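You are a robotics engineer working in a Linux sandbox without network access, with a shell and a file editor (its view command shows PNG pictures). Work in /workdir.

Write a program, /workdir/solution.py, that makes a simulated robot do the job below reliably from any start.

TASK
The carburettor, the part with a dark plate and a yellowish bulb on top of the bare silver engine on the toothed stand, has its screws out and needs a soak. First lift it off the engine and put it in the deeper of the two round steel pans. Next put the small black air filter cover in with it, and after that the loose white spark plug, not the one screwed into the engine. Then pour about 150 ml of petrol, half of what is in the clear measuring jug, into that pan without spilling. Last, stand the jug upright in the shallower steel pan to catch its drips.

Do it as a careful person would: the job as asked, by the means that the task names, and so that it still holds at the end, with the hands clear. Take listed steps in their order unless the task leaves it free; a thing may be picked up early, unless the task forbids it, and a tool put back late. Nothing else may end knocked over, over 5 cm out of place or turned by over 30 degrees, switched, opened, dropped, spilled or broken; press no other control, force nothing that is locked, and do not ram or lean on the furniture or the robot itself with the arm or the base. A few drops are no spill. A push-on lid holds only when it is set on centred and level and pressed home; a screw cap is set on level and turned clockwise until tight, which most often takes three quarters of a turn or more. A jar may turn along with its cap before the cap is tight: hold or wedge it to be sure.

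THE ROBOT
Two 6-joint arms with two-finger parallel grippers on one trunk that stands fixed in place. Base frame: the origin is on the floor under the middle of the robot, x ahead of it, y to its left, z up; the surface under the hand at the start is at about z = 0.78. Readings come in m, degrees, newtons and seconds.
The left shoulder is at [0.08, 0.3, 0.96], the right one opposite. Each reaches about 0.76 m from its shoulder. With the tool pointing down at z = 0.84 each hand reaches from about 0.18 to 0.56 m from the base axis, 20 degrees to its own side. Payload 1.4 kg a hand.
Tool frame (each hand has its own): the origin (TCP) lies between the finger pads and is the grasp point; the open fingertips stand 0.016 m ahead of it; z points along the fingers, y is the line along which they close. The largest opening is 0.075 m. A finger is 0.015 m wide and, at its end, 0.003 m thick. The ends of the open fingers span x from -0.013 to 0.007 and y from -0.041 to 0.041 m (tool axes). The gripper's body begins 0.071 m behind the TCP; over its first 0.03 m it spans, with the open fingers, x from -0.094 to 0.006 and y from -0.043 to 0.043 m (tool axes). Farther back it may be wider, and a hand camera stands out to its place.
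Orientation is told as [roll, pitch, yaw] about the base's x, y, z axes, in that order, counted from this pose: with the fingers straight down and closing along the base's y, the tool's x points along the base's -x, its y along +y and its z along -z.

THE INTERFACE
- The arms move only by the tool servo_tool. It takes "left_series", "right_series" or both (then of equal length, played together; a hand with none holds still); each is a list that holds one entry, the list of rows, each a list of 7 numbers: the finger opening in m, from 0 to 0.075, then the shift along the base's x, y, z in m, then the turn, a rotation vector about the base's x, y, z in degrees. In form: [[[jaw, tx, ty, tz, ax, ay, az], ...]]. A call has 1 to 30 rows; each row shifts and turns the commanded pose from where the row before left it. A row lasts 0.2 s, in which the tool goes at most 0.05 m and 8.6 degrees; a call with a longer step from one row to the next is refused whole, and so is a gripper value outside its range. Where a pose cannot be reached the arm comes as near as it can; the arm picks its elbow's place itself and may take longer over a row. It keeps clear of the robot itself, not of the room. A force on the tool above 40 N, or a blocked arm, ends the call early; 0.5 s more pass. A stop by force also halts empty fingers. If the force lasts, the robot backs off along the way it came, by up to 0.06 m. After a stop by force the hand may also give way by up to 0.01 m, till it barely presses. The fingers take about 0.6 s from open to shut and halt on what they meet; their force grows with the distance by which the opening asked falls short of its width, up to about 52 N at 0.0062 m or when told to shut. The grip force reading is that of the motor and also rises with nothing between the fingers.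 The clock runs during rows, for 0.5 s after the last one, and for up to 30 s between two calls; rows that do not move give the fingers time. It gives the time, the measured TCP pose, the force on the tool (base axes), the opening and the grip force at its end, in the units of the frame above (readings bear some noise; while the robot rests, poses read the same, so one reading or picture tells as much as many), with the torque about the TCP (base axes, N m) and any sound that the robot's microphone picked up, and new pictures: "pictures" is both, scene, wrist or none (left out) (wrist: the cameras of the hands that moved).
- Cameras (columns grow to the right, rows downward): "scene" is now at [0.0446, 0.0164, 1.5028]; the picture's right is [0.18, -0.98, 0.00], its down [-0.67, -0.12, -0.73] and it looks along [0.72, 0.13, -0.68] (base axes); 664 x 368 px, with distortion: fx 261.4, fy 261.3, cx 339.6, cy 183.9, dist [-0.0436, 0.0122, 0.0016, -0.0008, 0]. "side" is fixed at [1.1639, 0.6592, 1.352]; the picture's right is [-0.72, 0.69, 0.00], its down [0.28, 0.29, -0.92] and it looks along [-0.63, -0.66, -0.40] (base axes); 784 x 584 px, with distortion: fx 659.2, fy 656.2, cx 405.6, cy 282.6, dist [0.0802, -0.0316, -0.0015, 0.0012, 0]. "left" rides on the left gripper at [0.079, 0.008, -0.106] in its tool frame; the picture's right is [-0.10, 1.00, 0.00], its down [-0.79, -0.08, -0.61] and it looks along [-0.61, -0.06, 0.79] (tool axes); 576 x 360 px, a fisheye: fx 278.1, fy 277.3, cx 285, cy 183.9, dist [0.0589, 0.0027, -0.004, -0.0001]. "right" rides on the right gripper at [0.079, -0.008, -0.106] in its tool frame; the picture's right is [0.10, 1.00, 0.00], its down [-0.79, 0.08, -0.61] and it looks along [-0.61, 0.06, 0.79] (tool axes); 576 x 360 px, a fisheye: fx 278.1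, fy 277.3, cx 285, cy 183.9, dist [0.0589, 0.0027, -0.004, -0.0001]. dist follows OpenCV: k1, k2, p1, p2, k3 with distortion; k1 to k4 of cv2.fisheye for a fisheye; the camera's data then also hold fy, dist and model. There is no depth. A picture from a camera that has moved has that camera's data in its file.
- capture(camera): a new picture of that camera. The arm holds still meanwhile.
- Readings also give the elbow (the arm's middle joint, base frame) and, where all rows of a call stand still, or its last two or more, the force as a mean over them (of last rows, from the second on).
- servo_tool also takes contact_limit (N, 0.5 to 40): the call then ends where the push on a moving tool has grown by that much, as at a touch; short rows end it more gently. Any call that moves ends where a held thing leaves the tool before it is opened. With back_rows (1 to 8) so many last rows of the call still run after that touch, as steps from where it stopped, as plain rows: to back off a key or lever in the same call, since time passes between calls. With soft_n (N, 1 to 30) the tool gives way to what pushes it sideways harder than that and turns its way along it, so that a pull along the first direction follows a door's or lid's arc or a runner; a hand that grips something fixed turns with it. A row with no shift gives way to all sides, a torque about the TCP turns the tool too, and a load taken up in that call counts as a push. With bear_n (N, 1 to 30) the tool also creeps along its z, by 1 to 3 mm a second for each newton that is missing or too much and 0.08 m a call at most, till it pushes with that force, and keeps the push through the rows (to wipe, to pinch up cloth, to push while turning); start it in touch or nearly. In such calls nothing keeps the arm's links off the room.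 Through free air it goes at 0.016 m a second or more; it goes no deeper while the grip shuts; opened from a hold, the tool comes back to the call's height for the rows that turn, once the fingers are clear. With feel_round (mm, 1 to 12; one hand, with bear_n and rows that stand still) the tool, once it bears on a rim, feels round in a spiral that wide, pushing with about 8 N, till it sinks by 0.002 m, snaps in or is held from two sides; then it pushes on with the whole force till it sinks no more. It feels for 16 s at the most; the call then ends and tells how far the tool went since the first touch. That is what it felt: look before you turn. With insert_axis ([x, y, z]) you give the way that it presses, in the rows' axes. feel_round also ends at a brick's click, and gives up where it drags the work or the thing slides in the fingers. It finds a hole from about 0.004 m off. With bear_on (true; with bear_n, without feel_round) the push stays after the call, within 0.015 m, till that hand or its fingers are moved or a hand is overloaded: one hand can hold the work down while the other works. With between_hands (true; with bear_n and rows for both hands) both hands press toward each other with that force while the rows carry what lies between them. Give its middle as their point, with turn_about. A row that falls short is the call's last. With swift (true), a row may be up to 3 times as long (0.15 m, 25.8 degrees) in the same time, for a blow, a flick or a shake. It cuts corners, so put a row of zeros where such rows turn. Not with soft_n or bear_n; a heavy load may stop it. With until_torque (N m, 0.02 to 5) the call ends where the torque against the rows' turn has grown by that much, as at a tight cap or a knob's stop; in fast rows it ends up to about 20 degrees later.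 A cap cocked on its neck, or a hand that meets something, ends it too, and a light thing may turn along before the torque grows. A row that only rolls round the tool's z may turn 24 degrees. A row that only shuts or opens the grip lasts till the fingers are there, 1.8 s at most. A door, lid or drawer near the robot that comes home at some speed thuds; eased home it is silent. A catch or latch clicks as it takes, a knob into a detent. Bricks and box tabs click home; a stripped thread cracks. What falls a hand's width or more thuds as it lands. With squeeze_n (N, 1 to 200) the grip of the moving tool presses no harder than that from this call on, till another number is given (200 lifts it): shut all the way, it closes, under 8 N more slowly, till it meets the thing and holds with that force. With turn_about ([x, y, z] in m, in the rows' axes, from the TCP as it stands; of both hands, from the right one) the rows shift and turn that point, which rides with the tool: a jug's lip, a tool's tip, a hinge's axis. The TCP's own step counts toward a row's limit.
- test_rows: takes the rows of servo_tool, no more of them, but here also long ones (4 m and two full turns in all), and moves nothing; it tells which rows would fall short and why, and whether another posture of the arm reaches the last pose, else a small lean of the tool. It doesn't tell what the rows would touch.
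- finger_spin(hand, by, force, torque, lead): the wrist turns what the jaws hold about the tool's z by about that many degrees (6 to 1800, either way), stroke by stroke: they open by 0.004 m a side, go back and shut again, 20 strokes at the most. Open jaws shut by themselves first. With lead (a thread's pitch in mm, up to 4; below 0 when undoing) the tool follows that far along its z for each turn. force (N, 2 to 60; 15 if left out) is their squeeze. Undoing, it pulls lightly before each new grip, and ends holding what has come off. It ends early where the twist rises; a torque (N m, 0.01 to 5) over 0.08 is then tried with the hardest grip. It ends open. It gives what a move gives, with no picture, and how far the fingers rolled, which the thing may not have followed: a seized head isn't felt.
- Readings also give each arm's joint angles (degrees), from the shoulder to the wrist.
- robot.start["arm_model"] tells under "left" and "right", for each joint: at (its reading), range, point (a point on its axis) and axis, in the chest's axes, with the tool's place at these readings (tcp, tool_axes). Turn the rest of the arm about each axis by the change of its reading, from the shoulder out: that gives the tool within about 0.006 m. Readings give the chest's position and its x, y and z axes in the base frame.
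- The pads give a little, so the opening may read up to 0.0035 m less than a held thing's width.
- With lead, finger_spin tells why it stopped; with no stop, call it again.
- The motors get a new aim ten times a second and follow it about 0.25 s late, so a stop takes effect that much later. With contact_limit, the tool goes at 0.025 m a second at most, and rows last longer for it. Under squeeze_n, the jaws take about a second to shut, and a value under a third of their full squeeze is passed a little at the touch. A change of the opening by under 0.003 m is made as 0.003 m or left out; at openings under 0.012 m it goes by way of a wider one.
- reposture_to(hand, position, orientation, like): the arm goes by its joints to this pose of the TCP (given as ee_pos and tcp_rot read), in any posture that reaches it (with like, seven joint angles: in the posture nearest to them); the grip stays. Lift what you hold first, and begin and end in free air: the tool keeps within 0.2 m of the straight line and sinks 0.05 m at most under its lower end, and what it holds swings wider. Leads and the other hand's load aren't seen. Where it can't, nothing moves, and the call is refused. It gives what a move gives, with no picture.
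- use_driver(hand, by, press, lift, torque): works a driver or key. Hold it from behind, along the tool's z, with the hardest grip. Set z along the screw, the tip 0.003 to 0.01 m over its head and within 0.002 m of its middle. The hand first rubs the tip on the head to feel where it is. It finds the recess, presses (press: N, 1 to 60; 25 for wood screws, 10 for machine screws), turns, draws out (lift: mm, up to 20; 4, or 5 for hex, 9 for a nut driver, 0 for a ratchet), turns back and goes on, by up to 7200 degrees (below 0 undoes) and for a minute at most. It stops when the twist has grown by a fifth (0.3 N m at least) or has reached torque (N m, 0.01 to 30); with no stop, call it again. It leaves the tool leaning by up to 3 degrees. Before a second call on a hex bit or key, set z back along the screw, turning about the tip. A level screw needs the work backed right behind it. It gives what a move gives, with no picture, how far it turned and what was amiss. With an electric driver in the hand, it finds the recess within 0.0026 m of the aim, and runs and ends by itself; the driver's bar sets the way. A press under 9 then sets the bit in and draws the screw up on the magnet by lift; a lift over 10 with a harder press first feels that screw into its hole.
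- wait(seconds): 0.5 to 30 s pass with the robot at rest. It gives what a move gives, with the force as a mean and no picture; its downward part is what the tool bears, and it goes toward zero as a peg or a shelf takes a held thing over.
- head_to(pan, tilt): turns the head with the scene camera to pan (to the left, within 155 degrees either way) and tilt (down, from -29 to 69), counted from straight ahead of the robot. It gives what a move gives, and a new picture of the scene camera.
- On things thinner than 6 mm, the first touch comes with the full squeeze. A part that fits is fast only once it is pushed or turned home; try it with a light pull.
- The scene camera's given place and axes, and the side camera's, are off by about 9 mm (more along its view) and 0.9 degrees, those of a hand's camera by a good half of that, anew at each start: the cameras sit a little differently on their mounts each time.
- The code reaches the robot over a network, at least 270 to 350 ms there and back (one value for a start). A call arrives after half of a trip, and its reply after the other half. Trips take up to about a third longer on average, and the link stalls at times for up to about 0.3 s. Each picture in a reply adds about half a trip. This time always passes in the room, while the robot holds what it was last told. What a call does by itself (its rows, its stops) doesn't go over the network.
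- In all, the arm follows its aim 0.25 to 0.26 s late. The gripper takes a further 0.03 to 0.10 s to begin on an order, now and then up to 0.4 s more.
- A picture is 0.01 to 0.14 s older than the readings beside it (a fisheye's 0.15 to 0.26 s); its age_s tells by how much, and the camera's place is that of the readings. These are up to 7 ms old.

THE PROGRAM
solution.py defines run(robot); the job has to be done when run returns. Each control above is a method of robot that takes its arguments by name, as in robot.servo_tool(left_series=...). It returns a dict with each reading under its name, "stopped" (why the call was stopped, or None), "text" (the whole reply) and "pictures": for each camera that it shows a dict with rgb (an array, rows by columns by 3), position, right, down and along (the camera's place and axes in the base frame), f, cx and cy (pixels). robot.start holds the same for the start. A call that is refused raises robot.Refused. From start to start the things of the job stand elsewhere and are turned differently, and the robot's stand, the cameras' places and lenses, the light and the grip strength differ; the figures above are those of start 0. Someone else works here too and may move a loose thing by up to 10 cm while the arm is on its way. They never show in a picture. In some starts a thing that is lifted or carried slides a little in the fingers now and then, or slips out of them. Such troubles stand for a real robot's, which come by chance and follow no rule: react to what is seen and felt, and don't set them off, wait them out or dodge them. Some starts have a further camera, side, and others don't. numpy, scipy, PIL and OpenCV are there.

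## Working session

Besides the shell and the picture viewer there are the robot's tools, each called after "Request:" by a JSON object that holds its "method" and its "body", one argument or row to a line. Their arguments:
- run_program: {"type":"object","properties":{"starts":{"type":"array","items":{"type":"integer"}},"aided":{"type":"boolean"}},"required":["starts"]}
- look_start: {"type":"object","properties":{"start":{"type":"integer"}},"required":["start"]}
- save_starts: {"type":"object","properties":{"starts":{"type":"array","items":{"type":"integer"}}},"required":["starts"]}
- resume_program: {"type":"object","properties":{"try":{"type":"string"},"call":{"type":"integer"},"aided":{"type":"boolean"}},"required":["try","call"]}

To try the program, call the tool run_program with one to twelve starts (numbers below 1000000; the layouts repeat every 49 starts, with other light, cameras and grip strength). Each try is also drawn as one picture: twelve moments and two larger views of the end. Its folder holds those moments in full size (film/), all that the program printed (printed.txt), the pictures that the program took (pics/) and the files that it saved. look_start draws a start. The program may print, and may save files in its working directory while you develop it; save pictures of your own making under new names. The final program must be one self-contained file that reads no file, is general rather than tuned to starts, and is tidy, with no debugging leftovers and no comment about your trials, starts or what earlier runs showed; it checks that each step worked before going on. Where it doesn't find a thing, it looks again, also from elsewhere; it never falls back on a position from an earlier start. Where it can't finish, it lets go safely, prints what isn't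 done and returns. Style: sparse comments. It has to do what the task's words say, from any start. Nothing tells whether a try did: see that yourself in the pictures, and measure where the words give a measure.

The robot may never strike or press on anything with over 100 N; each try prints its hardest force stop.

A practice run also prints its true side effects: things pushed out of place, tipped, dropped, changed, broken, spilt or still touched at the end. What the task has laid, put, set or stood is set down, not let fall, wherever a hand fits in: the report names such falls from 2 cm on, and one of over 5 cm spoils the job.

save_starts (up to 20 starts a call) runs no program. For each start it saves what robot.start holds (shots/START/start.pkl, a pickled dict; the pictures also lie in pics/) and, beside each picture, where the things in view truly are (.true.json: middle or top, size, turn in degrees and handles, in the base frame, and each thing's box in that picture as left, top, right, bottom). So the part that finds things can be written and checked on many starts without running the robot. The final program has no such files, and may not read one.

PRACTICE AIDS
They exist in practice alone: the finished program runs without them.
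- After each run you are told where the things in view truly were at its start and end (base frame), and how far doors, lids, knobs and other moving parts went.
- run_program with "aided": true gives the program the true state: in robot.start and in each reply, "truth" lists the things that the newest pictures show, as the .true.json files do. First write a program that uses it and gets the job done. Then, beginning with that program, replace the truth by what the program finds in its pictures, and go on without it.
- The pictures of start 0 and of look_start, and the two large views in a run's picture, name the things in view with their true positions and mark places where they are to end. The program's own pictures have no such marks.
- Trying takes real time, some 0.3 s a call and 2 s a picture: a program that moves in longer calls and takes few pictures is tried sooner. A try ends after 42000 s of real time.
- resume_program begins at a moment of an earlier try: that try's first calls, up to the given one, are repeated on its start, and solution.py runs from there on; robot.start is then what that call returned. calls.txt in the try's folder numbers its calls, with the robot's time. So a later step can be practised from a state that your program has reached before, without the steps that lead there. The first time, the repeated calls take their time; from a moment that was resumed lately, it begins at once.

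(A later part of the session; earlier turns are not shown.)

```bash
cd /workdir; cat src/a_geom.py src/b_calib.py
```

```text
import copy
import itertools
import math
import time
from collections import namedtuple

import cv2
import numpy as np
from scipy import ndimage, optimize
from scipy.sparse import csgraph
from scipy.spatial import ConvexHull
from scipy.spatial.transform import Rotation

UP = np.array([0.0, 0.0, 1.0])
DOWN_POSE = np.diag([-1.0, 1.0, -1.0])


def unit(v):
    v = np.asarray(v, float)
    return v / max(np.linalg.norm(v), 1e-12)


def rot(vec):
    return cv2.Rodrigues(np.asarray(vec, float).reshape(3, 1))[0]


def rotvec(R):
    return Rotation.from_matrix(R).as_rotvec()


def rot_z(deg):
    return rot(UP * math.radians(deg))


def heading(deg):
    return np.array([math.cos(math.radians(deg)), math.sin(math.radians(deg)), 0.0])


def bearing(v):
    return math.degrees(math.atan2(v[1], v[0]))


def wrap(deg, period=360.0):
    return (deg + period / 2) % period - period / 2


def pose(R=np.eye(3), p=(0, 0, 0)):
    T = np.eye(4)
    T[:3, :3], T[:3, 3] = R, p
    return T


def inv(T):
    return pose(T[:3, :3].T, -T[:3, :3].T @ T[:3, 3])


def apply(T, pts):
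    return np.asarray(pts, float) @ T[:3, :3].T + T[:3, 3]


def shifted(T, d):
    return pose(T[:3, :3], T[:3, 3] + d)


def blend(A, B, s):
    return pose(rot(s * rotvec(B[:3, :3] @ A[:3, :3].T)) @ A[:3, :3], A[:3, 3] + s * (B[:3, 3] - A[:3, 3]))


def gap(A, B):
    """Distance (m) and angle (degrees) between two poses."""
    return (float(np.linalg.norm(A[:3, 3] - B[:3, 3])),
            math.degrees(np.linalg.norm(rotvec(B[:3, :3] @ A[:3, :3].T))))


def line(A, B, step=0.012, turn=3.0):
    far, angle = gap(A, B)
    n = max(1, math.ceil(max(far / step, angle / turn)))
    return np.array([blend(A, B, (i + 1) / n) for i in range(n)])


def tool_axes(azimuth, lean=0.0, roll=0.0):
    """Fingers lean from straight down towards the azimuth, then roll about themselves."""
    return rot_z(azimuth) @ rot([0, -math.radians(lean), 0]) @ DOWN_POSE @ rot_z(roll)


def turns(axis, angles):
    """Rotations about one axis by an array of angles."""
    x, y, z = axis
    K = np.array([[0, -z, y], [z, 0, -x], [-y, x, 0]])
    angles = np.asarray(angles)[..., None, None]
    return np.eye(3) + np.sin(angles) * K + (1 - np.cos(angles)) * (K @ K)


def angle_about(axis, a, b):
    return np.arctan2(np.cross(a, b) @ axis, b @ a - (a @ axis) * (b @ axis))


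class Kinematics:
    """One arm's chain, from the model that the robot reports. Takes single values or arrays of them."""

    JOINTS = [0, 1, 3, 4, 5, 6]

    def __init__(self, model, chest):
        j = self.JOINTS
        self.at = np.radians(model["at"])[j]
        self.low, self.high = np.radians(model["range"])[j].T
        self.points = apply(chest, np.array(model["point"])[j])
        self.axes = np.array([unit(a) for a in np.array(model["axis"])[j] @ chest[:3, :3].T])
        axes = Rotation.from_matrix(np.array(model["tool_axes"]).T).as_matrix()
        self.home = chest @ pose(axes, model["tcp"])
        wrist = self.points[4] + self.axes[4] * ((self.points[5] - self.points[4]) @ self.axes[4])
        self.points[4] = wrist
        self.wrist = apply(inv(self.home), wrist)
        self.out = np.cross(self.axes[1], UP)
        links = np.diff(self.points[1:5], axis=0)
        self.lengths = np.hypot(links @ self.out, links[:, 2])
        self.slopes = np.arctan2(links @ self.out, links[:, 2])

    def frames(self, q):
        """The tool's pose, and each joint's place and the turn of the link after it."""
        q = np.asarray(q, float)
        R, t = np.eye(3), np.zeros(q.shape[:-1] + (3,))
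        points, links = [], []
        for i in range(6):
            points.append(R @ self.points[i] + t)
            R = R @ turns(self.axes[i], q[..., i] - self.at[i])
            links.append(R)
            t = points[i] - R @ self.points[i]
        T = np.zeros(q.shape[:-1] + (4, 4))
        T[..., :3, :3], T[..., :3, 3], T[..., 3, 3] = R @ self.home[:3, :3], R @ self.home[:3, 3] + t, 1
        return T, points, links

    def forward(self, q):
        return self.frames(q)[0]

    def solve(self, T):
        """Joint angles with the elbow up; NaN where the arm is too short."""
        R = T[..., :3, :3]
        wrist = R @ self.wrist + T[..., :3, 3] - self.points[0]
        swing = angle_about(self.axes[0], self.out, wrist)
        back = turns(self.axes[0], -swing)
        wrist = (back @ wrist[..., None])[..., 0] + self.points[0] - self.points[1]
        R = back @ R
        hand = np.arctan2(R[..., 2] @ self.out, R[..., 2, 2]) % (2 * np.pi)
        a, b, c = self.lengths
        r, z = wrist @ self.out - c * np.sin(hand), wrist[..., 2] - c * np.cos(hand)
        with np.errstate(invalid="ignore"):
            bend = np.arccos((r * r + z * z - a * a - b * b) / (2 * a * b))
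        upper = np.arctan2(r, z) - np.arctan2(b * np.sin(bend), a + b * np.cos(bend))
        pitch = np.stack([upper, upper + bend, hand], -1) - self.slopes % (2 * np.pi)
        pitch[..., 0] = (pitch[..., 0] + np.pi) % (2 * np.pi) - np.pi
        R = turns(self.axes[1], -pitch[..., 2]) @ R
        yaw = angle_about(self.axes[4], self.home[:3, 2], R[..., 2])
        roll = angle_about(self.axes[5], self.home[:3, 0], (turns(self.axes[4], -yaw) @ R)[..., 0])
        return self.at + np.stack([swing, pitch[..., 0], pitch[..., 1] - pitch[..., 0],
                                   pitch[..., 2] - pitch[..., 1], yaw, roll], -1)

    def room(self, q):
        """Degrees left to the nearest joint limit, the stretched elbow counting as one."""
        bend = q[..., 2] - self.at[2] + self.slopes[1] - self.slopes[0]
        left = np.minimum(np.minimum(q - self.low, self.high - q).min(-1), bend - math.radians(14))
        return np.degrees(np.nan_to_num(left, nan=-1.0))


class View:
    """A picture with its camera; pose maps camera axes (right, down, along) to the base frame."""

    def __init__(self, picture):
        self.rgb = np.asarray(picture["rgb"], np.uint8)
        self.h, self.w = self.rgb.shape[:2]
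        axes = np.array([picture["right"], picture["down"], picture["along"]]).T
        self.pose = pose(Rotation.from_matrix(axes).as_matrix(), picture["position"])
        self.told = self.pose.copy()
        self.f = np.array([picture["f"], picture.get("fy", picture["f"])])
        self.c = np.array([picture["cx"], picture["cy"]])
        self.dist = np.r_[np.asarray(picture.get("dist", []), float), np.zeros(5)][:5]
        self.fisheye = picture.get("model") == "fisheye"
        self.balls = ()

    @property
    def eye(self):
        return self.pose[:3, 3]

    def _bend(self, x, y):
        k1, k2, p1, p2, k3 = self.dist
        r2 = np.minimum(x * x + y * y, 4.0)
        g = 1 + r2 * (k1 + r2 * (k2 + r2 * k3))
        return x * g + 2 * p1 * x * y + p2 * (r2 + 2 * x * x), y * g + p1 * (r2 + 2 * y * y) + 2 * p2 * x * y

    def _swell(self, a):
        k, a2 = self.dist, a * a
        return 1 + a2 * (k[0] + a2 * (k[1] + a2 * (k[2] + a2 * k[3])))

    def pixels(self, local):
        x, y, z = local[..., 0], local[..., 1], local[..., 2]
        if self.fisheye:
            r = np.maximum(np.hypot(x, y), 1e-9)
            a = np.minimum(np.arctan2(r, z), 1.6)
            s = a * self._swell(a) / r
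            x, y = x * s, y * s
        else:
            z = np.maximum(z, 1e-4)
            x, y = self._bend(x / z, y / z)
        return np.stack([x, y], -1) * self.f + self.c

    def project(self, pts, T=None):
        T = self.pose if T is None else T
        return self.pixels((np.asarray(pts, float) - T[:3, 3]) @ T[:3, :3])

    def local_rays(self, px):
        d = (np.asarray(px, float) - self.c) / self.f
        u, v = d[..., 0], d[..., 1]
        if self.fisheye:
            r = np.maximum(np.hypot(u, v), 1e-9)
            a = r
            for _ in range(8):
                a = r / self._swell(a)
            return np.stack([u * np.sin(a) / r, v * np.sin(a) / r, np.cos(a)], -1)
        x, y = u, v
        for _ in range(10):
            bx, by = self._bend(x, y)
            x, y = x + u - bx, y + v - by
        rays = np.stack([x, y, np.ones_like(x)], -1)
        return rays / np.linalg.norm(rays, axis=-1, keepdims=True)

    def rays(self, px):
        return self.local_rays(px) @ self.pose[:3, :3].T

    def at_height(self, px, z):
        d = self.rays(px)
        return self.eye + d * ((z - self.eye[2]) / np.minimum(d[..., 2], -1e-3))[..., None]

    def clear(self):
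        """Mask of the pixels that the arms leave free."""
        mask = np.ones((self.h, self.w), np.uint8)
        for centre, radius in self.balls:
            depth = (centre - self.eye) @ self.pose[:3, 2]
            if depth > 0.1:
                cv2.circle(mask, self.project(centre).astype(int).tolist(), int(self.f[0] * radius / depth) + 2, 0, -1)
        return mask

    def inside(self, px, margin=2):
        return ((px[..., 0] > margin) & (px[..., 0] < self.w - 1 - margin)
                & (px[..., 1] > margin) & (px[..., 1] < self.h - 1 - margin))
from a_geom import *
BENCH = 0.78
JAW = 0.075
SIDES = ("left", "right")
TIP_APEX = np.array([[0.0062, -0.0390, 0.016], [0.0062, 0.0390, 0.016]])


def twist(x):
    return pose(rot(x[:3]), x[3:6])


def sample(image, px, mode=cv2.INTER_LINEAR):
    px = np.asarray(px, np.float32)
    flat = px if px.ndim == 3 else px.reshape(1, -1, 2)
    out = cv2.remap(image, flat[..., 0], flat[..., 1], mode, borderMode=cv2.BORDER_REPLICATE)
    return out.reshape(px.shape[:-1] + image.shape[2:])


def texture(image, valid, fine=1.0, coarse=5.0):
    """Band-passed brightness and warmth, of equal contrast in light and shade."""
    log = np.log(image.astype(np.float32) + 12)
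    w = valid.astype(np.float32)
    both = np.dstack([log.mean(2), 1.5 * (log[..., 0] - log[..., 2])]) * w[..., None]

    def blur(s):
        return cv2.GaussianBlur(both, (0, 0), s) / np.maximum(cv2.GaussianBlur(w, (0, 0), s), 1e-3)[..., None]

    band = (blur(fine) - blur(coarse)) * w[..., None]
    return band / (np.sqrt(cv2.GaussianBlur((band ** 2).sum(2), (0, 0), coarse)) + 0.01)[..., None]


def peak_offset(a, b, c):
    return (a - c) / min(2 * (a + c - 2 * b), -1e-9)


def finger_outline(opening):
    """Points of the two fingers and of the gripper's body, in tool axes."""
    parts = []
    for s in (-1, 1):
        y = opening / 2
        parts.append([[x, s * (y + dy), z] for x, dy, z in (
            (0.007, 0, 0.016), (-0.002, 0, 0.016), (0.007, 0.003, 0.016), (-0.013, 0, 0.0), (0.007, 0.008, -0.012),
            (-0.050, 0, -0.055), (0.007, 0, -0.062), (0.007, 0.024, -0.043), (0.007, 0.027, -0.068),
            (-0.050, 0.027, -0.068), (0.007, 0.0, -0.080))])
    parts.append([[x, y, z] for x in (-0.094, 0.007) for y in (-0.043, 0, 0.043) for z in (-0.062, -0.10)])
    return [np.array(p) for p in parts]


def filled(corners):
    """Corners and points on the lines between them."""
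    a, b = np.triu_indices(len(corners), 1)
    return np.vstack([corners] + [corners[a] + s * (corners[b] - corners[a]) for s in (0.2, 0.4, 0.6, 0.8)])


class Shot(View):
    """A hand camera's picture with the readings it was taken at."""

    def __init__(self, picture, side, q, read, opening):
        super().__init__(picture)
        self.side, self.q, self.read, self.opening = side, q, read, opening
        self.own = np.zeros(6)
        self.links = None
        self.hidden = []
        self.tool = read

    def clear(self, grow=4):
        """Mask of the pixels that the gripper, and what it holds, leave free."""
        mask = np.ones((self.h, self.w), np.uint8)
        for part in [filled(part) for part in finger_outline(self.opening)] + self.hidden:
            px = self.project(apply(self.tool, part))
            cv2.fillConvexPoly(mask, cv2.convexHull(np.round(px).astype(np.int32)), 0)
        cols, rows = np.meshgrid(np.arange(self.w), np.arange(self.h))
        mask[np.hypot(cols - self.c[0], rows - self.c[1]) > 1.14 * self.f[0]] = 0
        return cv2.erode(mask, np.ones((2 * grow + 1,) * 2, np.uint8))

    def from_tool(self):
        """The same picture, placed in the tool's axes."""
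        view = copy.copy(self)
        view.pose, view.tool, view.hidden = inv(self.tool) @ self.pose, np.eye(4), []
        return view


class Calibration:
    """Finds where the cameras and fingers truly are, by matching the bench's grain between the cameras."""

    HEAD_SIGMA = np.r_[np.radians([0.5] * 3), 0.006, 0.006, 0.010]
    # joint zeros, arm foot, camera mount, give of the joints under load
    ARM_SIGMA = np.r_[np.radians([0.3, 0.4, 0.4, 3.0, 2.5, 2.0]), 0.03, 0.03, 0.03,
                      np.radians([0.7] * 3), 0.004, 0.004, 0.005, np.radians([0.4, 0.3, 0.4])]
    OWN_SIGMA = np.r_[np.radians([0.2] * 3), [0.0007] * 3]

    def __init__(self, chains, overview):
        self.chains, self.overview = chains, overview
        self.head = np.zeros(6)
        self.arm = {s: np.zeros(len(self.ARM_SIGMA)) for s in SIDES}
        self.shots = {s: [] for s in SIDES}
        self.mount, self.tips, self.maps = {}, {}, {}

    def slip(self, side, q, x):
        """How far each joint truly stands from its reading."""
        chain = self.chains[side]
        T, points, links = chain.frames(q)
        out = links[0] @ chain.out
        slip = np.zeros(np.shape(q)) + x[:6]
        for k, arm in enumerate((0.4, 0.3, 0.2)):
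            slip[..., k + 1] += x[15 + k] * ((T[..., :3, 3] - points[k + 1]) * out).sum(-1) / arm
        return slip

    def true_frames(self, side, q, x=None):
        x = self.arm[side] if x is None else x
        T, points, links = self.chains[side].frames(q + self.slip(side, q, x))
        T[..., :3, 3] += x[6:9]
        return T, [p + x[6:9] for p in points], links

    def true_tool(self, side, q, x=None):
        return self.true_frames(side, q, x)[0]

    def tool_at(self, side, q, read):
        return self.true_tool(side, q) @ inv(self.chains[side].forward(q)) @ read

    def joints_for(self, side, T):
        """Joint readings at which the tool truly stands at T."""
        T, x = np.array(T), self.arm[side]
        T[..., :3, 3] -= x[6:9]
        q = self.chains[side].solve(T)
        return q - self.slip(side, q - x[:6], x)

    def place(self, view):
        if isinstance(view, Shot):
            self.mount.setdefault(view.side, inv(view.read) @ view.told)
            view.tool = self.tool_at(view.side, view.q, view.read) @ twist(view.own)
            view.pose = view.tool @ self.mount[view.side] @ twist(self.arm[view.side][9:15])
        else:
            view.pose = view.told @ twist(self.head)
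        return view

    def bench_map(self, cell):
        if cell not in self.maps:
            xs, ys = np.arange(0.15, 1.2, cell), np.arange(-1.0, 1.0, cell)
            grid = np.dstack(np.meshgrid(xs, ys, indexing="ij") + (np.full((len(xs), len(ys)), BENCH),))
            px = self.place(self.overview).project(grid)
            valid = self.overview.inside(px)
            self.maps[cell] = grid, px, valid, texture(sample(self.overview.rgb, px, cv2.INTER_CUBIC), valid)
        return self.maps[cell]

    def link(self, shot, cell, reach, half=12):
        """Pairs spots of the bench in a hand's picture with the head camera's rays to them."""
        grid, head_px, known, chart = self.bench_map(cell)
        self.place(shot)
        i0, j0 = np.maximum((shot.eye[:2] - 0.55 - grid[0, 0, :2]) / cell, 0).astype(int)
        box = np.s_[i0:i0 + int(1.1 / cell), j0:j0 + int(1.1 / cell)]
        grid, head_px, known, chart = grid[box], head_px[box], known[box], chart[box]
        px = shot.project(grid)
        away = np.linalg.norm(grid - shot.eye, axis=-1)
        valid = (shot.inside(px) & (away < min(0.65, 4 * (shot.eye[2] - BENCH)))
                 & (sample(shot.clear(10), px, cv2.INTER_NEAREST) > 0))
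        seen = texture(sample(cv2.GaussianBlur(shot.rgb, (0, 0), 0.7), px), valid)
        whole = cv2.blur((valid & known).astype(np.float32), (2 * half + 1,) * 2) > 0.9
        r = int(reach / cell)
        m = half + r
        here, there = [], []
        for i in range(m, valid.shape[0] - m, half - 2):
            for j in range(m, valid.shape[1] - m, half - 2):
                if not whole[i, j]:
                    continue
                fit = cv2.matchTemplate(chart[i - m:i + m + 1, j - m:j + m + 1],
                                        seen[i - half:i + half + 1, j - half:j + half + 1], cv2.TM_CCORR_NORMED)
                _, best, _, (b, a) = cv2.minMaxLoc(fit)
                if best > 0.5 and 0 < a < 2 * r and 0 < b < 2 * r:
                    here.append(px[i, j])
                    there.append([j + b - r + peak_offset(*fit[a, b - 1:b + 2]),
                                  i + a - r + peak_offset(*fit[a - 1:a + 2, b])])
        shot.links = None
        if len(here) >= 12:
            keep = np.unique(np.linspace(0, len(here) - 1, 160).astype(int))
            where = np.array(there)[keep, ::-1].T
            there = np.stack([ndimage.map_coordinates(head_px[..., k], where, order=1) for k in (0, 1)], -1)
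            shot.links = self.overview.local_rays(there), np.array(here)[keep]

    def misfit(self, shot, camera, head):
        rays, px = shot.links
        rays = rays @ head[:3, :3].T
        spots = head[:3, 3] + rays * ((BENCH - head[2, 3]) / rays[:, 2:])
        return shot.project(spots, camera) - px

    def find_tips(self, side):
        shots = [s for s in self.shots[side] if s.opening > JAW - 0.001]
        grey = np.median([s.rgb.mean(2) for s in shots], 0).astype(np.float32)
        found = []
        for x, y in shots[0].project(TIP_APEX, self.mount[side]).astype(int):
            patch = cv2.resize(grey[y - 30:y + 42, x - 36:x + 36], None, fx=4, fy=4, interpolation=cv2.INTER_CUBIC)
            dark = np.percentile(patch[-40:], 15)
            light = np.median(patch[:120])
            for _ in range(2):
                labels = ndimage.label(ndimage.binary_opening(patch < (dark + light) / 2, np.ones((5, 5))))[0]
                rows, cols = np.nonzero(labels == np.bincount(labels[-8][labels[-8] > 0], minlength=2).argmax())
                if len(rows) < 500 or rows.min() < 24:
                    return
                top = rows.min()
                col = cols[rows < top + 6].mean()
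                light = np.median(patch[top - 22:top - 10, max(int(col) - 16, 0):int(col) + 16])
            found.append([x - 36 + (col + 0.5) / 4 - 0.5, y - 30 + top / 4 - 0.5])
        self.tips[side] = np.array(found)

    def adjust(self, sides, scales, free_head=True):
        shots = {s: [v for v in self.shots[s] if v.links is not None] for s in sides}
        slack = {v: inv(self.chains[s].forward(v.q)) @ v.read for s in sides for v in shots[s]}
        n = len(self.ARM_SIGMA)

        def residuals(z, scale):
            head = self.overview.told @ twist(z[:6] * self.HEAD_SIGMA if free_head else self.head)
            out = [z]
            for k, s in enumerate(sides):
                x = z[6 + k * n:6 + (k + 1) * n] * self.ARM_SIGMA
                mount = self.mount[s] @ twist(x[9:15])
                chain = self.chains[s]
                out.append((self.true_tool(s, chain.at, x) - chain.home)[:3, 3] / 0.002)
                for v in shots[s]:
                    e = self.misfit(v, self.true_tool(s, v.q, x) @ slack[v] @ mount, head)
                    e2 = (e ** 2).sum(1, keepdims=True) / scale ** 2 + 1e-9
                    out.append((e * np.sqrt(np.log1p(e2) / e2)).ravel() * 0.4 / max(1.0, scale / 2))
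                if s in self.tips:
                    out.append((self.shots[s][0].project(TIP_APEX, mount) - self.tips[s]).ravel() / 0.4)
            return np.concatenate(out)

        z = np.concatenate([self.head / self.HEAD_SIGMA] + [self.arm[s] / self.ARM_SIGMA for s in sides])
        for scale in scales:
            z = optimize.least_squares(residuals, z, args=(scale,), method="lm", max_nfev=8 * len(z), ftol=1e-4).x
        if free_head:
            self.head = z[:6] * self.HEAD_SIGMA
            self.maps = {}
        for k, s in enumerate(sides):
            self.arm[s] = z[6 + k * n:6 + (k + 1) * n] * self.ARM_SIGMA

    def refine(self, shot, give=1.0):
        """Adds what the arm's model leaves over for one picture. Gives the number of spots that agree."""
        shot.own = np.zeros(6)
        self.place(shot)
        if shot.links is None:
            return 0
        tool, mount, head = shot.tool, inv(shot.tool) @ shot.pose, self.place(self.overview).pose

        def residuals(z, scale):
            e = self.misfit(shot, tool @ twist(z * self.OWN_SIGMA * give) @ mount, head)
            e2 = (e ** 2).sum(1, keepdims=True) / scale ** 2 + 1e-9
            return np.r_[z, (e * np.sqrt(np.log1p(e2) / e2)).ravel() * 0.7]

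        z = np.zeros(6)
        for scale in (3.0, 1.0):
            z = optimize.least_squares(residuals, z, args=(scale,), method="lm").x
        shot.own = z * self.OWN_SIGMA * give
        good = int((np.linalg.norm(self.misfit(shot, self.place(shot).pose, head), axis=1) < 1.2).sum())
        if good < 15:
            shot.own = np.zeros(6)
            self.place(shot)
        return good

    def solve(self):
        """Fits both arms and the head to the pictures so far. Gives each arm's count of well matched pictures."""
        for side in SIDES:
            for shot in self.shots[side]:
                shot.own = np.zeros(6)
                self.link(shot, 0.004, 0.07, half=10)
            self.find_tips(side)
            self.adjust([side], (25, 10, 4), free_head=False)
        for cell, reach, scales in ((0.003, 0.024, (4, 2)), (0.002, 0.010, (1.5,))):
            for side in SIDES:
                for shot in self.shots[side]:
                    self.link(shot, cell, reach)
            self.adjust(SIDES, scales)
        return {side: sum(self.refine(shot) > 40 for shot in self.shots[side]) for side in SIDES}

    def learn(self, shots):
        """Improves one arm's model with further pictures."""
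        side = shots[0].side
        for shot in shots:
            self.link(shot, 0.002, 0.016)
        good = [shot for shot in shots if self.refine(shot, give=4.0) > 35]
        if good:
            self.shots[side] = self.shots[side][:6] + (self.shots[side][6:] + good)[-18:]
            self.adjust([side], (4, 1.5), free_head=False)
        for shot in shots:
            self.refine(shot)
```

```bash
cd /workdir; cat src/c_arm.py src/d_plan.py
```

```text
from b_calib import *


class Trouble(Exception):
    """A step that went wrong."""


# pose: of the thing in the tool's axes; origin: the tool's pose when it was taken
Load = namedtuple("Load", "name points pose origin")


class Rig:
    """The robot, its newest readings and its calibration."""

    def __init__(self, robot):
        self.robot = robot
        self.now = start = robot.start
        chest = pose(np.array(start["chest axes"]).T, start["chest position"])
        chains = {s: Kinematics(start["arm_model"][s], chest) for s in SIDES}
        self.cal = Calibration(chains, None)
        self.arms = self.left, self.right = Arm(self, "left"), Arm(self, "right")

    def call(self, name, **args):
        try:
            reply = getattr(self.robot, name)(**args)
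        except self.robot.Refused as refusal:
            raise Trouble(str(refusal)) from refusal
        if "left_ee_pos" in reply:
            self.now = reply
        return reply


class Arm:
    """Moves one hand to true poses. Rows shift the command, so the sag already taken up stays taken up."""

    def __init__(self, rig, side):
        self.rig, self.side, self.cal = rig, side, rig.cal
        self.chain = rig.cal.chains[side]
        self.jaw = min(self.width, JAW)
        self.load = None

    def reading(self, name):
        return self.rig.now[f"{self.side}_{name}"]

    @property
    def q(self):
        return np.radians(self.reading("joint angles"))[Kinematics.JOINTS]

    @property
    def width(self):
        return self.reading("width")

    @property
    def empty(self):
        return self.width < 0.0015

    @property
    def held(self):
        return apply(self.load.pose, self.load.points) if self.load else None

    @property
    def read(self):
        return pose(Rotation.from_euler("xyz", self.reading("tcp_rot"), degrees=True).as_matrix() @ DOWN_POSE,
                    self.reading("ee_pos"))

    @property
    def tool(self):
        return self.cal.tool_at(self.side, self.q, self.read)

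    @property
    def foot(self):
        return self.chain.points[0]

    def rows(self, start, stops, step, turn):
        rows = []
        for stop in stops:
            far, angle = gap(start, stop)
            n = max(1, math.ceil(max(far / step, angle / turn)))
            move = np.r_[stop[:3, 3] - start[:3, 3], np.degrees(rotvec(stop[:3, :3] @ start[:3, :3].T))] / n
            rows += [[self.jaw] + move.tolist()] * n
            start = stop
        return rows

    def send(self, rows, **options):
        """Plays rows. Tells whether all of them were within reach."""
        for i in range(0, len(rows), 30):
            reply = self.rig.call("servo_tool", **{f"{self.side}_series": [rows[i:i + 30]]}, **options)
            if reply["stopped"]:
                raise Trouble(reply["stopped"])
            if self.load and self.empty:
                raise Trouble("it slipped out of the fingers")
            if any("out of reach" in key for key in reply):
                return False
        return True

    def play(self, path, step=0.035, turn=6.0):
        """Follows a list of joint readings."""
        return self.send(self.rows(self.read, self.chain.forward(path), step, turn))

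    def follow(self, poses, step=0.012, turn=4.0):
        """Follows a list of true poses."""
        path = self.cal.joints_for(self.side, poses)
        if np.isnan(path).any():
            raise Trouble("out of reach")
        return self.play(path, step, turn)

    def slide(self, T, step=0.012):
        return self.follow(line(self.tool, T), step)

    def settle(self, T, budget=0.025):
        """Works off what sag and friction leave. The budget (m) keeps a blocked arm from being wound up."""
        for _ in range(4):
            here, read = self.tool, self.read
            far, angle = gap(here, T)
            if far < 0.0015 and angle < 0.6 or budget < 0.001:
                break
            gain = min(0.9, budget / (far + 1e-6))
            budget -= gain * far
            self.send(self.rows(read, [blend(here, T, gain) @ inv(here) @ read], 0.01, 3.0))

    def grip(self, opening):
        self.jaw = float(np.clip(opening, 0.0, JAW))
        self.load = None
        self.send([[self.jaw] + [0.0] * 6] * 2)

    def shoot(self):
        picture = self.rig.call("capture", camera=self.side)["pictures"][self.side]
        shot = self.cal.place(Shot(picture, self.side, self.q, self.read, self.width))
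        if self.load:
            shot.hidden = [self.held]
        return shot
from c_arm import *


def hand_balls(opening):
    """The gripper and its camera as balls (x, y, z, radius) in tool axes."""
    balls = []
    for s in (-1, 1):
        balls += [(x, s * (opening / 2 + r), z, r) for x, z, r in (
            (0.005, 0.014, 0.002), (-0.001, 0.014, 0.002), (0.004, 0.003, 0.003), (-0.009, 0.002, 0.003),
            (0.002, -0.009, 0.005), (-0.018, -0.012, 0.005), (0.0, -0.023, 0.008), (-0.030, -0.028, 0.007),
            (-0.003, -0.041, 0.012), (-0.025, -0.046, 0.011), (-0.050, -0.048, 0.009), (-0.005, -0.060, 0.015),
            (-0.035, -0.062, 0.014), (-0.062, -0.063, 0.013), (-0.085, -0.064, 0.012))]
    balls += [(x, y, -0.084, 0.018) for x in (-0.010, -0.044, -0.078) for y in (-0.028, 0.0, 0.028)]
    balls += [(-0.044, 0, z, 0.035) for z in (-0.115, -0.145, -0.175)]
    balls += [(x, 0, -0.114, 0.011) for x in (0.0, 0.02, 0.04, 0.06)] + [(0.085, 0, -0.114, 0.022)]
    return np.array(balls)


def arm_balls(arm, q, opening=None):
    """Centres and radii of the balls of the hand, a held thing and the arm, for an array of joint readings."""
    T, points, links = arm.cal.true_frames(arm.side, q)
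    balls = hand_balls(arm.jaw if opening is None else opening)
    if arm.load:
        balls = np.vstack([balls, np.c_[arm.held, np.zeros(len(arm.load.points))]])
    centres = balls[:, :3] @ np.swapaxes(T[:, :3, :3], 1, 2) + T[:, None, :3, 3]
    outward = links[3] @ (arm.chain.axes[4] * np.sign(arm.chain.axes[4] @ arm.chain.out))
    elbow, bend, wrist = points[2:5]
    rest = [wrist + 0.06 * outward, bend + 0.02 * outward] + [bend + s * (elbow - bend) for s in np.linspace(0, 1, 6)]
    radii = np.r_[balls[:, 3], 0.043, 0.043, 0.047, 0.04, 0.04, 0.04, 0.045, 0.055]
    return np.concatenate([centres, np.stack(rest, 1)], 1), radii


def box_distance(p, low, high):
    d = np.maximum(np.asarray(low) - p, p - np.asarray(high))
    return np.linalg.norm(np.maximum(d, 0), axis=-1) + np.minimum(d.max(-1), 0)


def solid_distance(solid, p):
    """Signed distance from points to a box or a rod, or to a prism, a drum or a flared wall along z."""
    kind, a, b = solid[:3]
    if kind == "box":
        return box_distance(p, a, b)
    if kind == "prism":
        run = np.roll(a, -1, 0) - a
        out = np.c_[run[:, 1], -run[:, 0]] / np.linalg.norm(run, axis=1)[:, None]
        side = (p[..., :2] @ out.T - (a * out).sum(1)).max(-1)
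        return box_distance(np.stack([side, p[..., 2]], -1), (-1, b[0]), (0, b[1]))
    if kind != "rod":
        p = np.stack([np.hypot(p[..., 0], p[..., 1]), p[..., 2]], -1)
    if kind == "drum":
        return box_distance(p, (-a, b[0]), (a, b[1]))
    p, run = p - a, np.subtract(b, a)
    p = p - np.clip(p @ run / (run @ run), 0, 1)[..., None] * run + 1e-9
    far = np.linalg.norm(p, axis=-1)
    return far - (far / np.linalg.norm(p / solid[3], axis=-1) if np.ndim(solid[3]) else solid[3])


class World:
    """What the arms must keep clear of: each entry is a pose and solids in that pose's axes."""

    def __init__(self):
        self.edge = 0.15
        self.things = {
            "bench": (np.eye(4), [("box", (0.15, -2, 0), (3, 2, BENCH))]),
            "trunk": (np.eye(4), [("box", (-0.2, -0.42, 0.7), (0.152, 0.42, 0.91)), ("drum", 0.04, (0.8, 1.6))])}

    def distance(self, points, skip=()):
        best = np.full(points.shape[:-1], 1.0)
        for name, (T, solids) in self.things.items():
            if name not in skip:
                local = apply(inv(T), points)
                for solid in solids:
                    best = np.minimum(best, solid_distance(solid, local))
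        return best

    def relief(self, centre, half, cell):
        """Heights of the things' tops on a square grid."""
        u = np.arange(-half, half + cell / 2, cell)
        points = np.dstack(np.meshgrid(u, u, indexing="ij") + (np.full((len(u),) * 2, 0.12),)) + centre
        for _ in range(40):
            points[..., 2] -= np.maximum(self.distance(points), 0)
        return points[..., 2]

    def clearance(self, arm, q, opening=None, skip=()):
        """Least gap for each row of joint readings; -1 where they are out of range."""
        q = np.atleast_2d(q)
        ok = arm.chain.room(q) > 0
        gaps = np.full(len(q), -1.0)
        if ok.any():
            centres, radii = arm_balls(arm, q[ok], opening)
            gaps[ok] = (self.distance(centres, skip) - radii).min(1)
        return gaps

    def stopovers(self, arm, ends, count, rng):
        """Random postures on the way between two others."""
        swings = [bearing(T[:3, 3] - arm.foot) for T in arm.chain.forward(ends)]
        share = rng.uniform(-0.15, 1.15, count)
        swing = swings[0] + share * (swings[1] - swings[0]) + rng.normal(0, 6, count)
        far, high = rng.uniform(0.16, 0.55, count), BENCH + 0.06 + 0.38 * rng.random(count) ** 1.7
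        q = arm.chain.solve(np.array([pose(tool_axes(s, lean), arm.foot * (1, 1, 0) + heading(s) * r + UP * z)
                                      for s, r, z, lean in zip(swing, far, high, rng.uniform(-10, 55, count))]))
        share = np.clip(share + rng.normal(0, 0.4, count), 0, 1)[:, None]
        q[:, 4:] = (ends[0] + share * (ends[1] - ends[0]))[:, 4:]
        near = ends[rng.integers(2, size=count // 8)] + rng.normal(0, 0.13, (count // 8, 6))
        return np.vstack([q, near])

    def route(self, arm, goal, margin=0.03):
        """Joint readings that lead the arm round the things to the goal, or None. A load is kept low."""
        ends = np.array([np.clip(arm.q, arm.chain.low + 0.01, arm.chain.high - 0.01), goal])
        weights = np.array([0.4, 0.4, 0.35, 0.22, 0.18, 0.08])
        end_gaps = np.minimum(self.clearance(arm, ends), margin) - 0.002

        def leg(a, b):
            n = max(1, math.ceil(np.linalg.norm((b - a) * weights) / 0.015))
            return a + (b - a) * np.arange(1, n + 1)[:, None] / n

        def free(qs):
            near = np.linalg.norm((qs[:, None] - ends) * weights, axis=-1)
            return self.clearance(arm, qs) >= np.minimum((end_gaps + 0.15 * near).min(1), margin)

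        if arm.chain.room(ends[1]) <= 0:
            return None
        if free(leg(*ends)).all():
            return leg(*ends)
        rng = np.random.default_rng(0)
        for count in (1500, 3000):
            nodes = self.stopovers(arm, ends, count, rng)
            nodes = np.vstack([ends, nodes[free(nodes) & (arm.chain.room(nodes) > 4)]])
            span = np.linalg.norm((nodes[:, None] - nodes) * weights, axis=-1)
            x, _, z = arm.chain.forward(nodes)[:, :3, 3].T
            toll = 1 + bool(arm.load) * (150 * (z - BENCH) ** 2 + 200 * np.maximum(self.edge + 0.03 - x, 0))
            close = span <= np.sort(span, 1)[:, min(20, len(nodes) - 1), None]
            cost = (close | close.T) * (span + 0.01) * (toll + toll[:, None])
            known = set()
            for _ in range(300):
                before = csgraph.dijkstra(cost, indices=0, return_predecessors=True)[1]
                if before[1] < 0:
                    break
                stops = [1]
                while stops[0]:
                    stops.insert(0, before[stops[0]])
                for a, b in set(zip(stops, stops[1:])) - known:
                    if free(leg(nodes[a], nodes[b])).all():
                        known.add((a, b))
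                    else:
                        cost[a, b] = cost[b, a] = 0
                if known.issuperset(zip(stops, stops[1:])):
                    path = []
                    while len(stops) > 1:
                        k = max(k for k in range(1, len(stops)) if (k <= 2 or not arm.load)
                                and free(leg(*nodes[stops][[0, k]])).all())
                        path += list(leg(*nodes[stops][[0, k]])) + [nodes[stops[k]]]
                        stops = stops[k:]
                    return np.array(path[:-1])
        return None

    def choose(self, arm, options, opening=None, touch=(), room=4, least=0.002):
        """Of (cost, poses, result), the cheapest that the arm can do. It may come right up to what it may touch."""
        best = (np.inf, None)
        if options:
            q = arm.cal.joints_for(arm.side, [poses for _, poses, _ in options])
            rooms = arm.chain.room(q).min(1)
            costs = np.array([cost for cost, _, _ in options]) + 0.5 * np.maximum(0, 20 - rooms)
            others = set(self.things) - set(touch)
            for k in np.argsort(costs):
                if costs[k] > best[0]:
                    break
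                if rooms[k] > room and self.clearance(arm, q[k], opening, others).min() > -0.001:
                    free = self.clearance(arm, q[k], opening, touch).min()
                    cost = costs[k] + 400 * max(0, least + 0.018 - free)
                    if free > least and cost < best[0]:
                        best = (cost, options[k][2])
        return best[1]


def aimed(point, far, azimuth, lean, roll=0.0):
    """The tool's pose from which its camera sees the point just past the fingertips."""
    R = tool_axes(azimuth, lean, roll)
    return pose(R, point - R @ (np.array([0.08, 0, -0.106]) + far * np.array([-0.39, 0, 0.92])))


def back(T, far):
    return T @ pose(p=(0, 0, -far))
```

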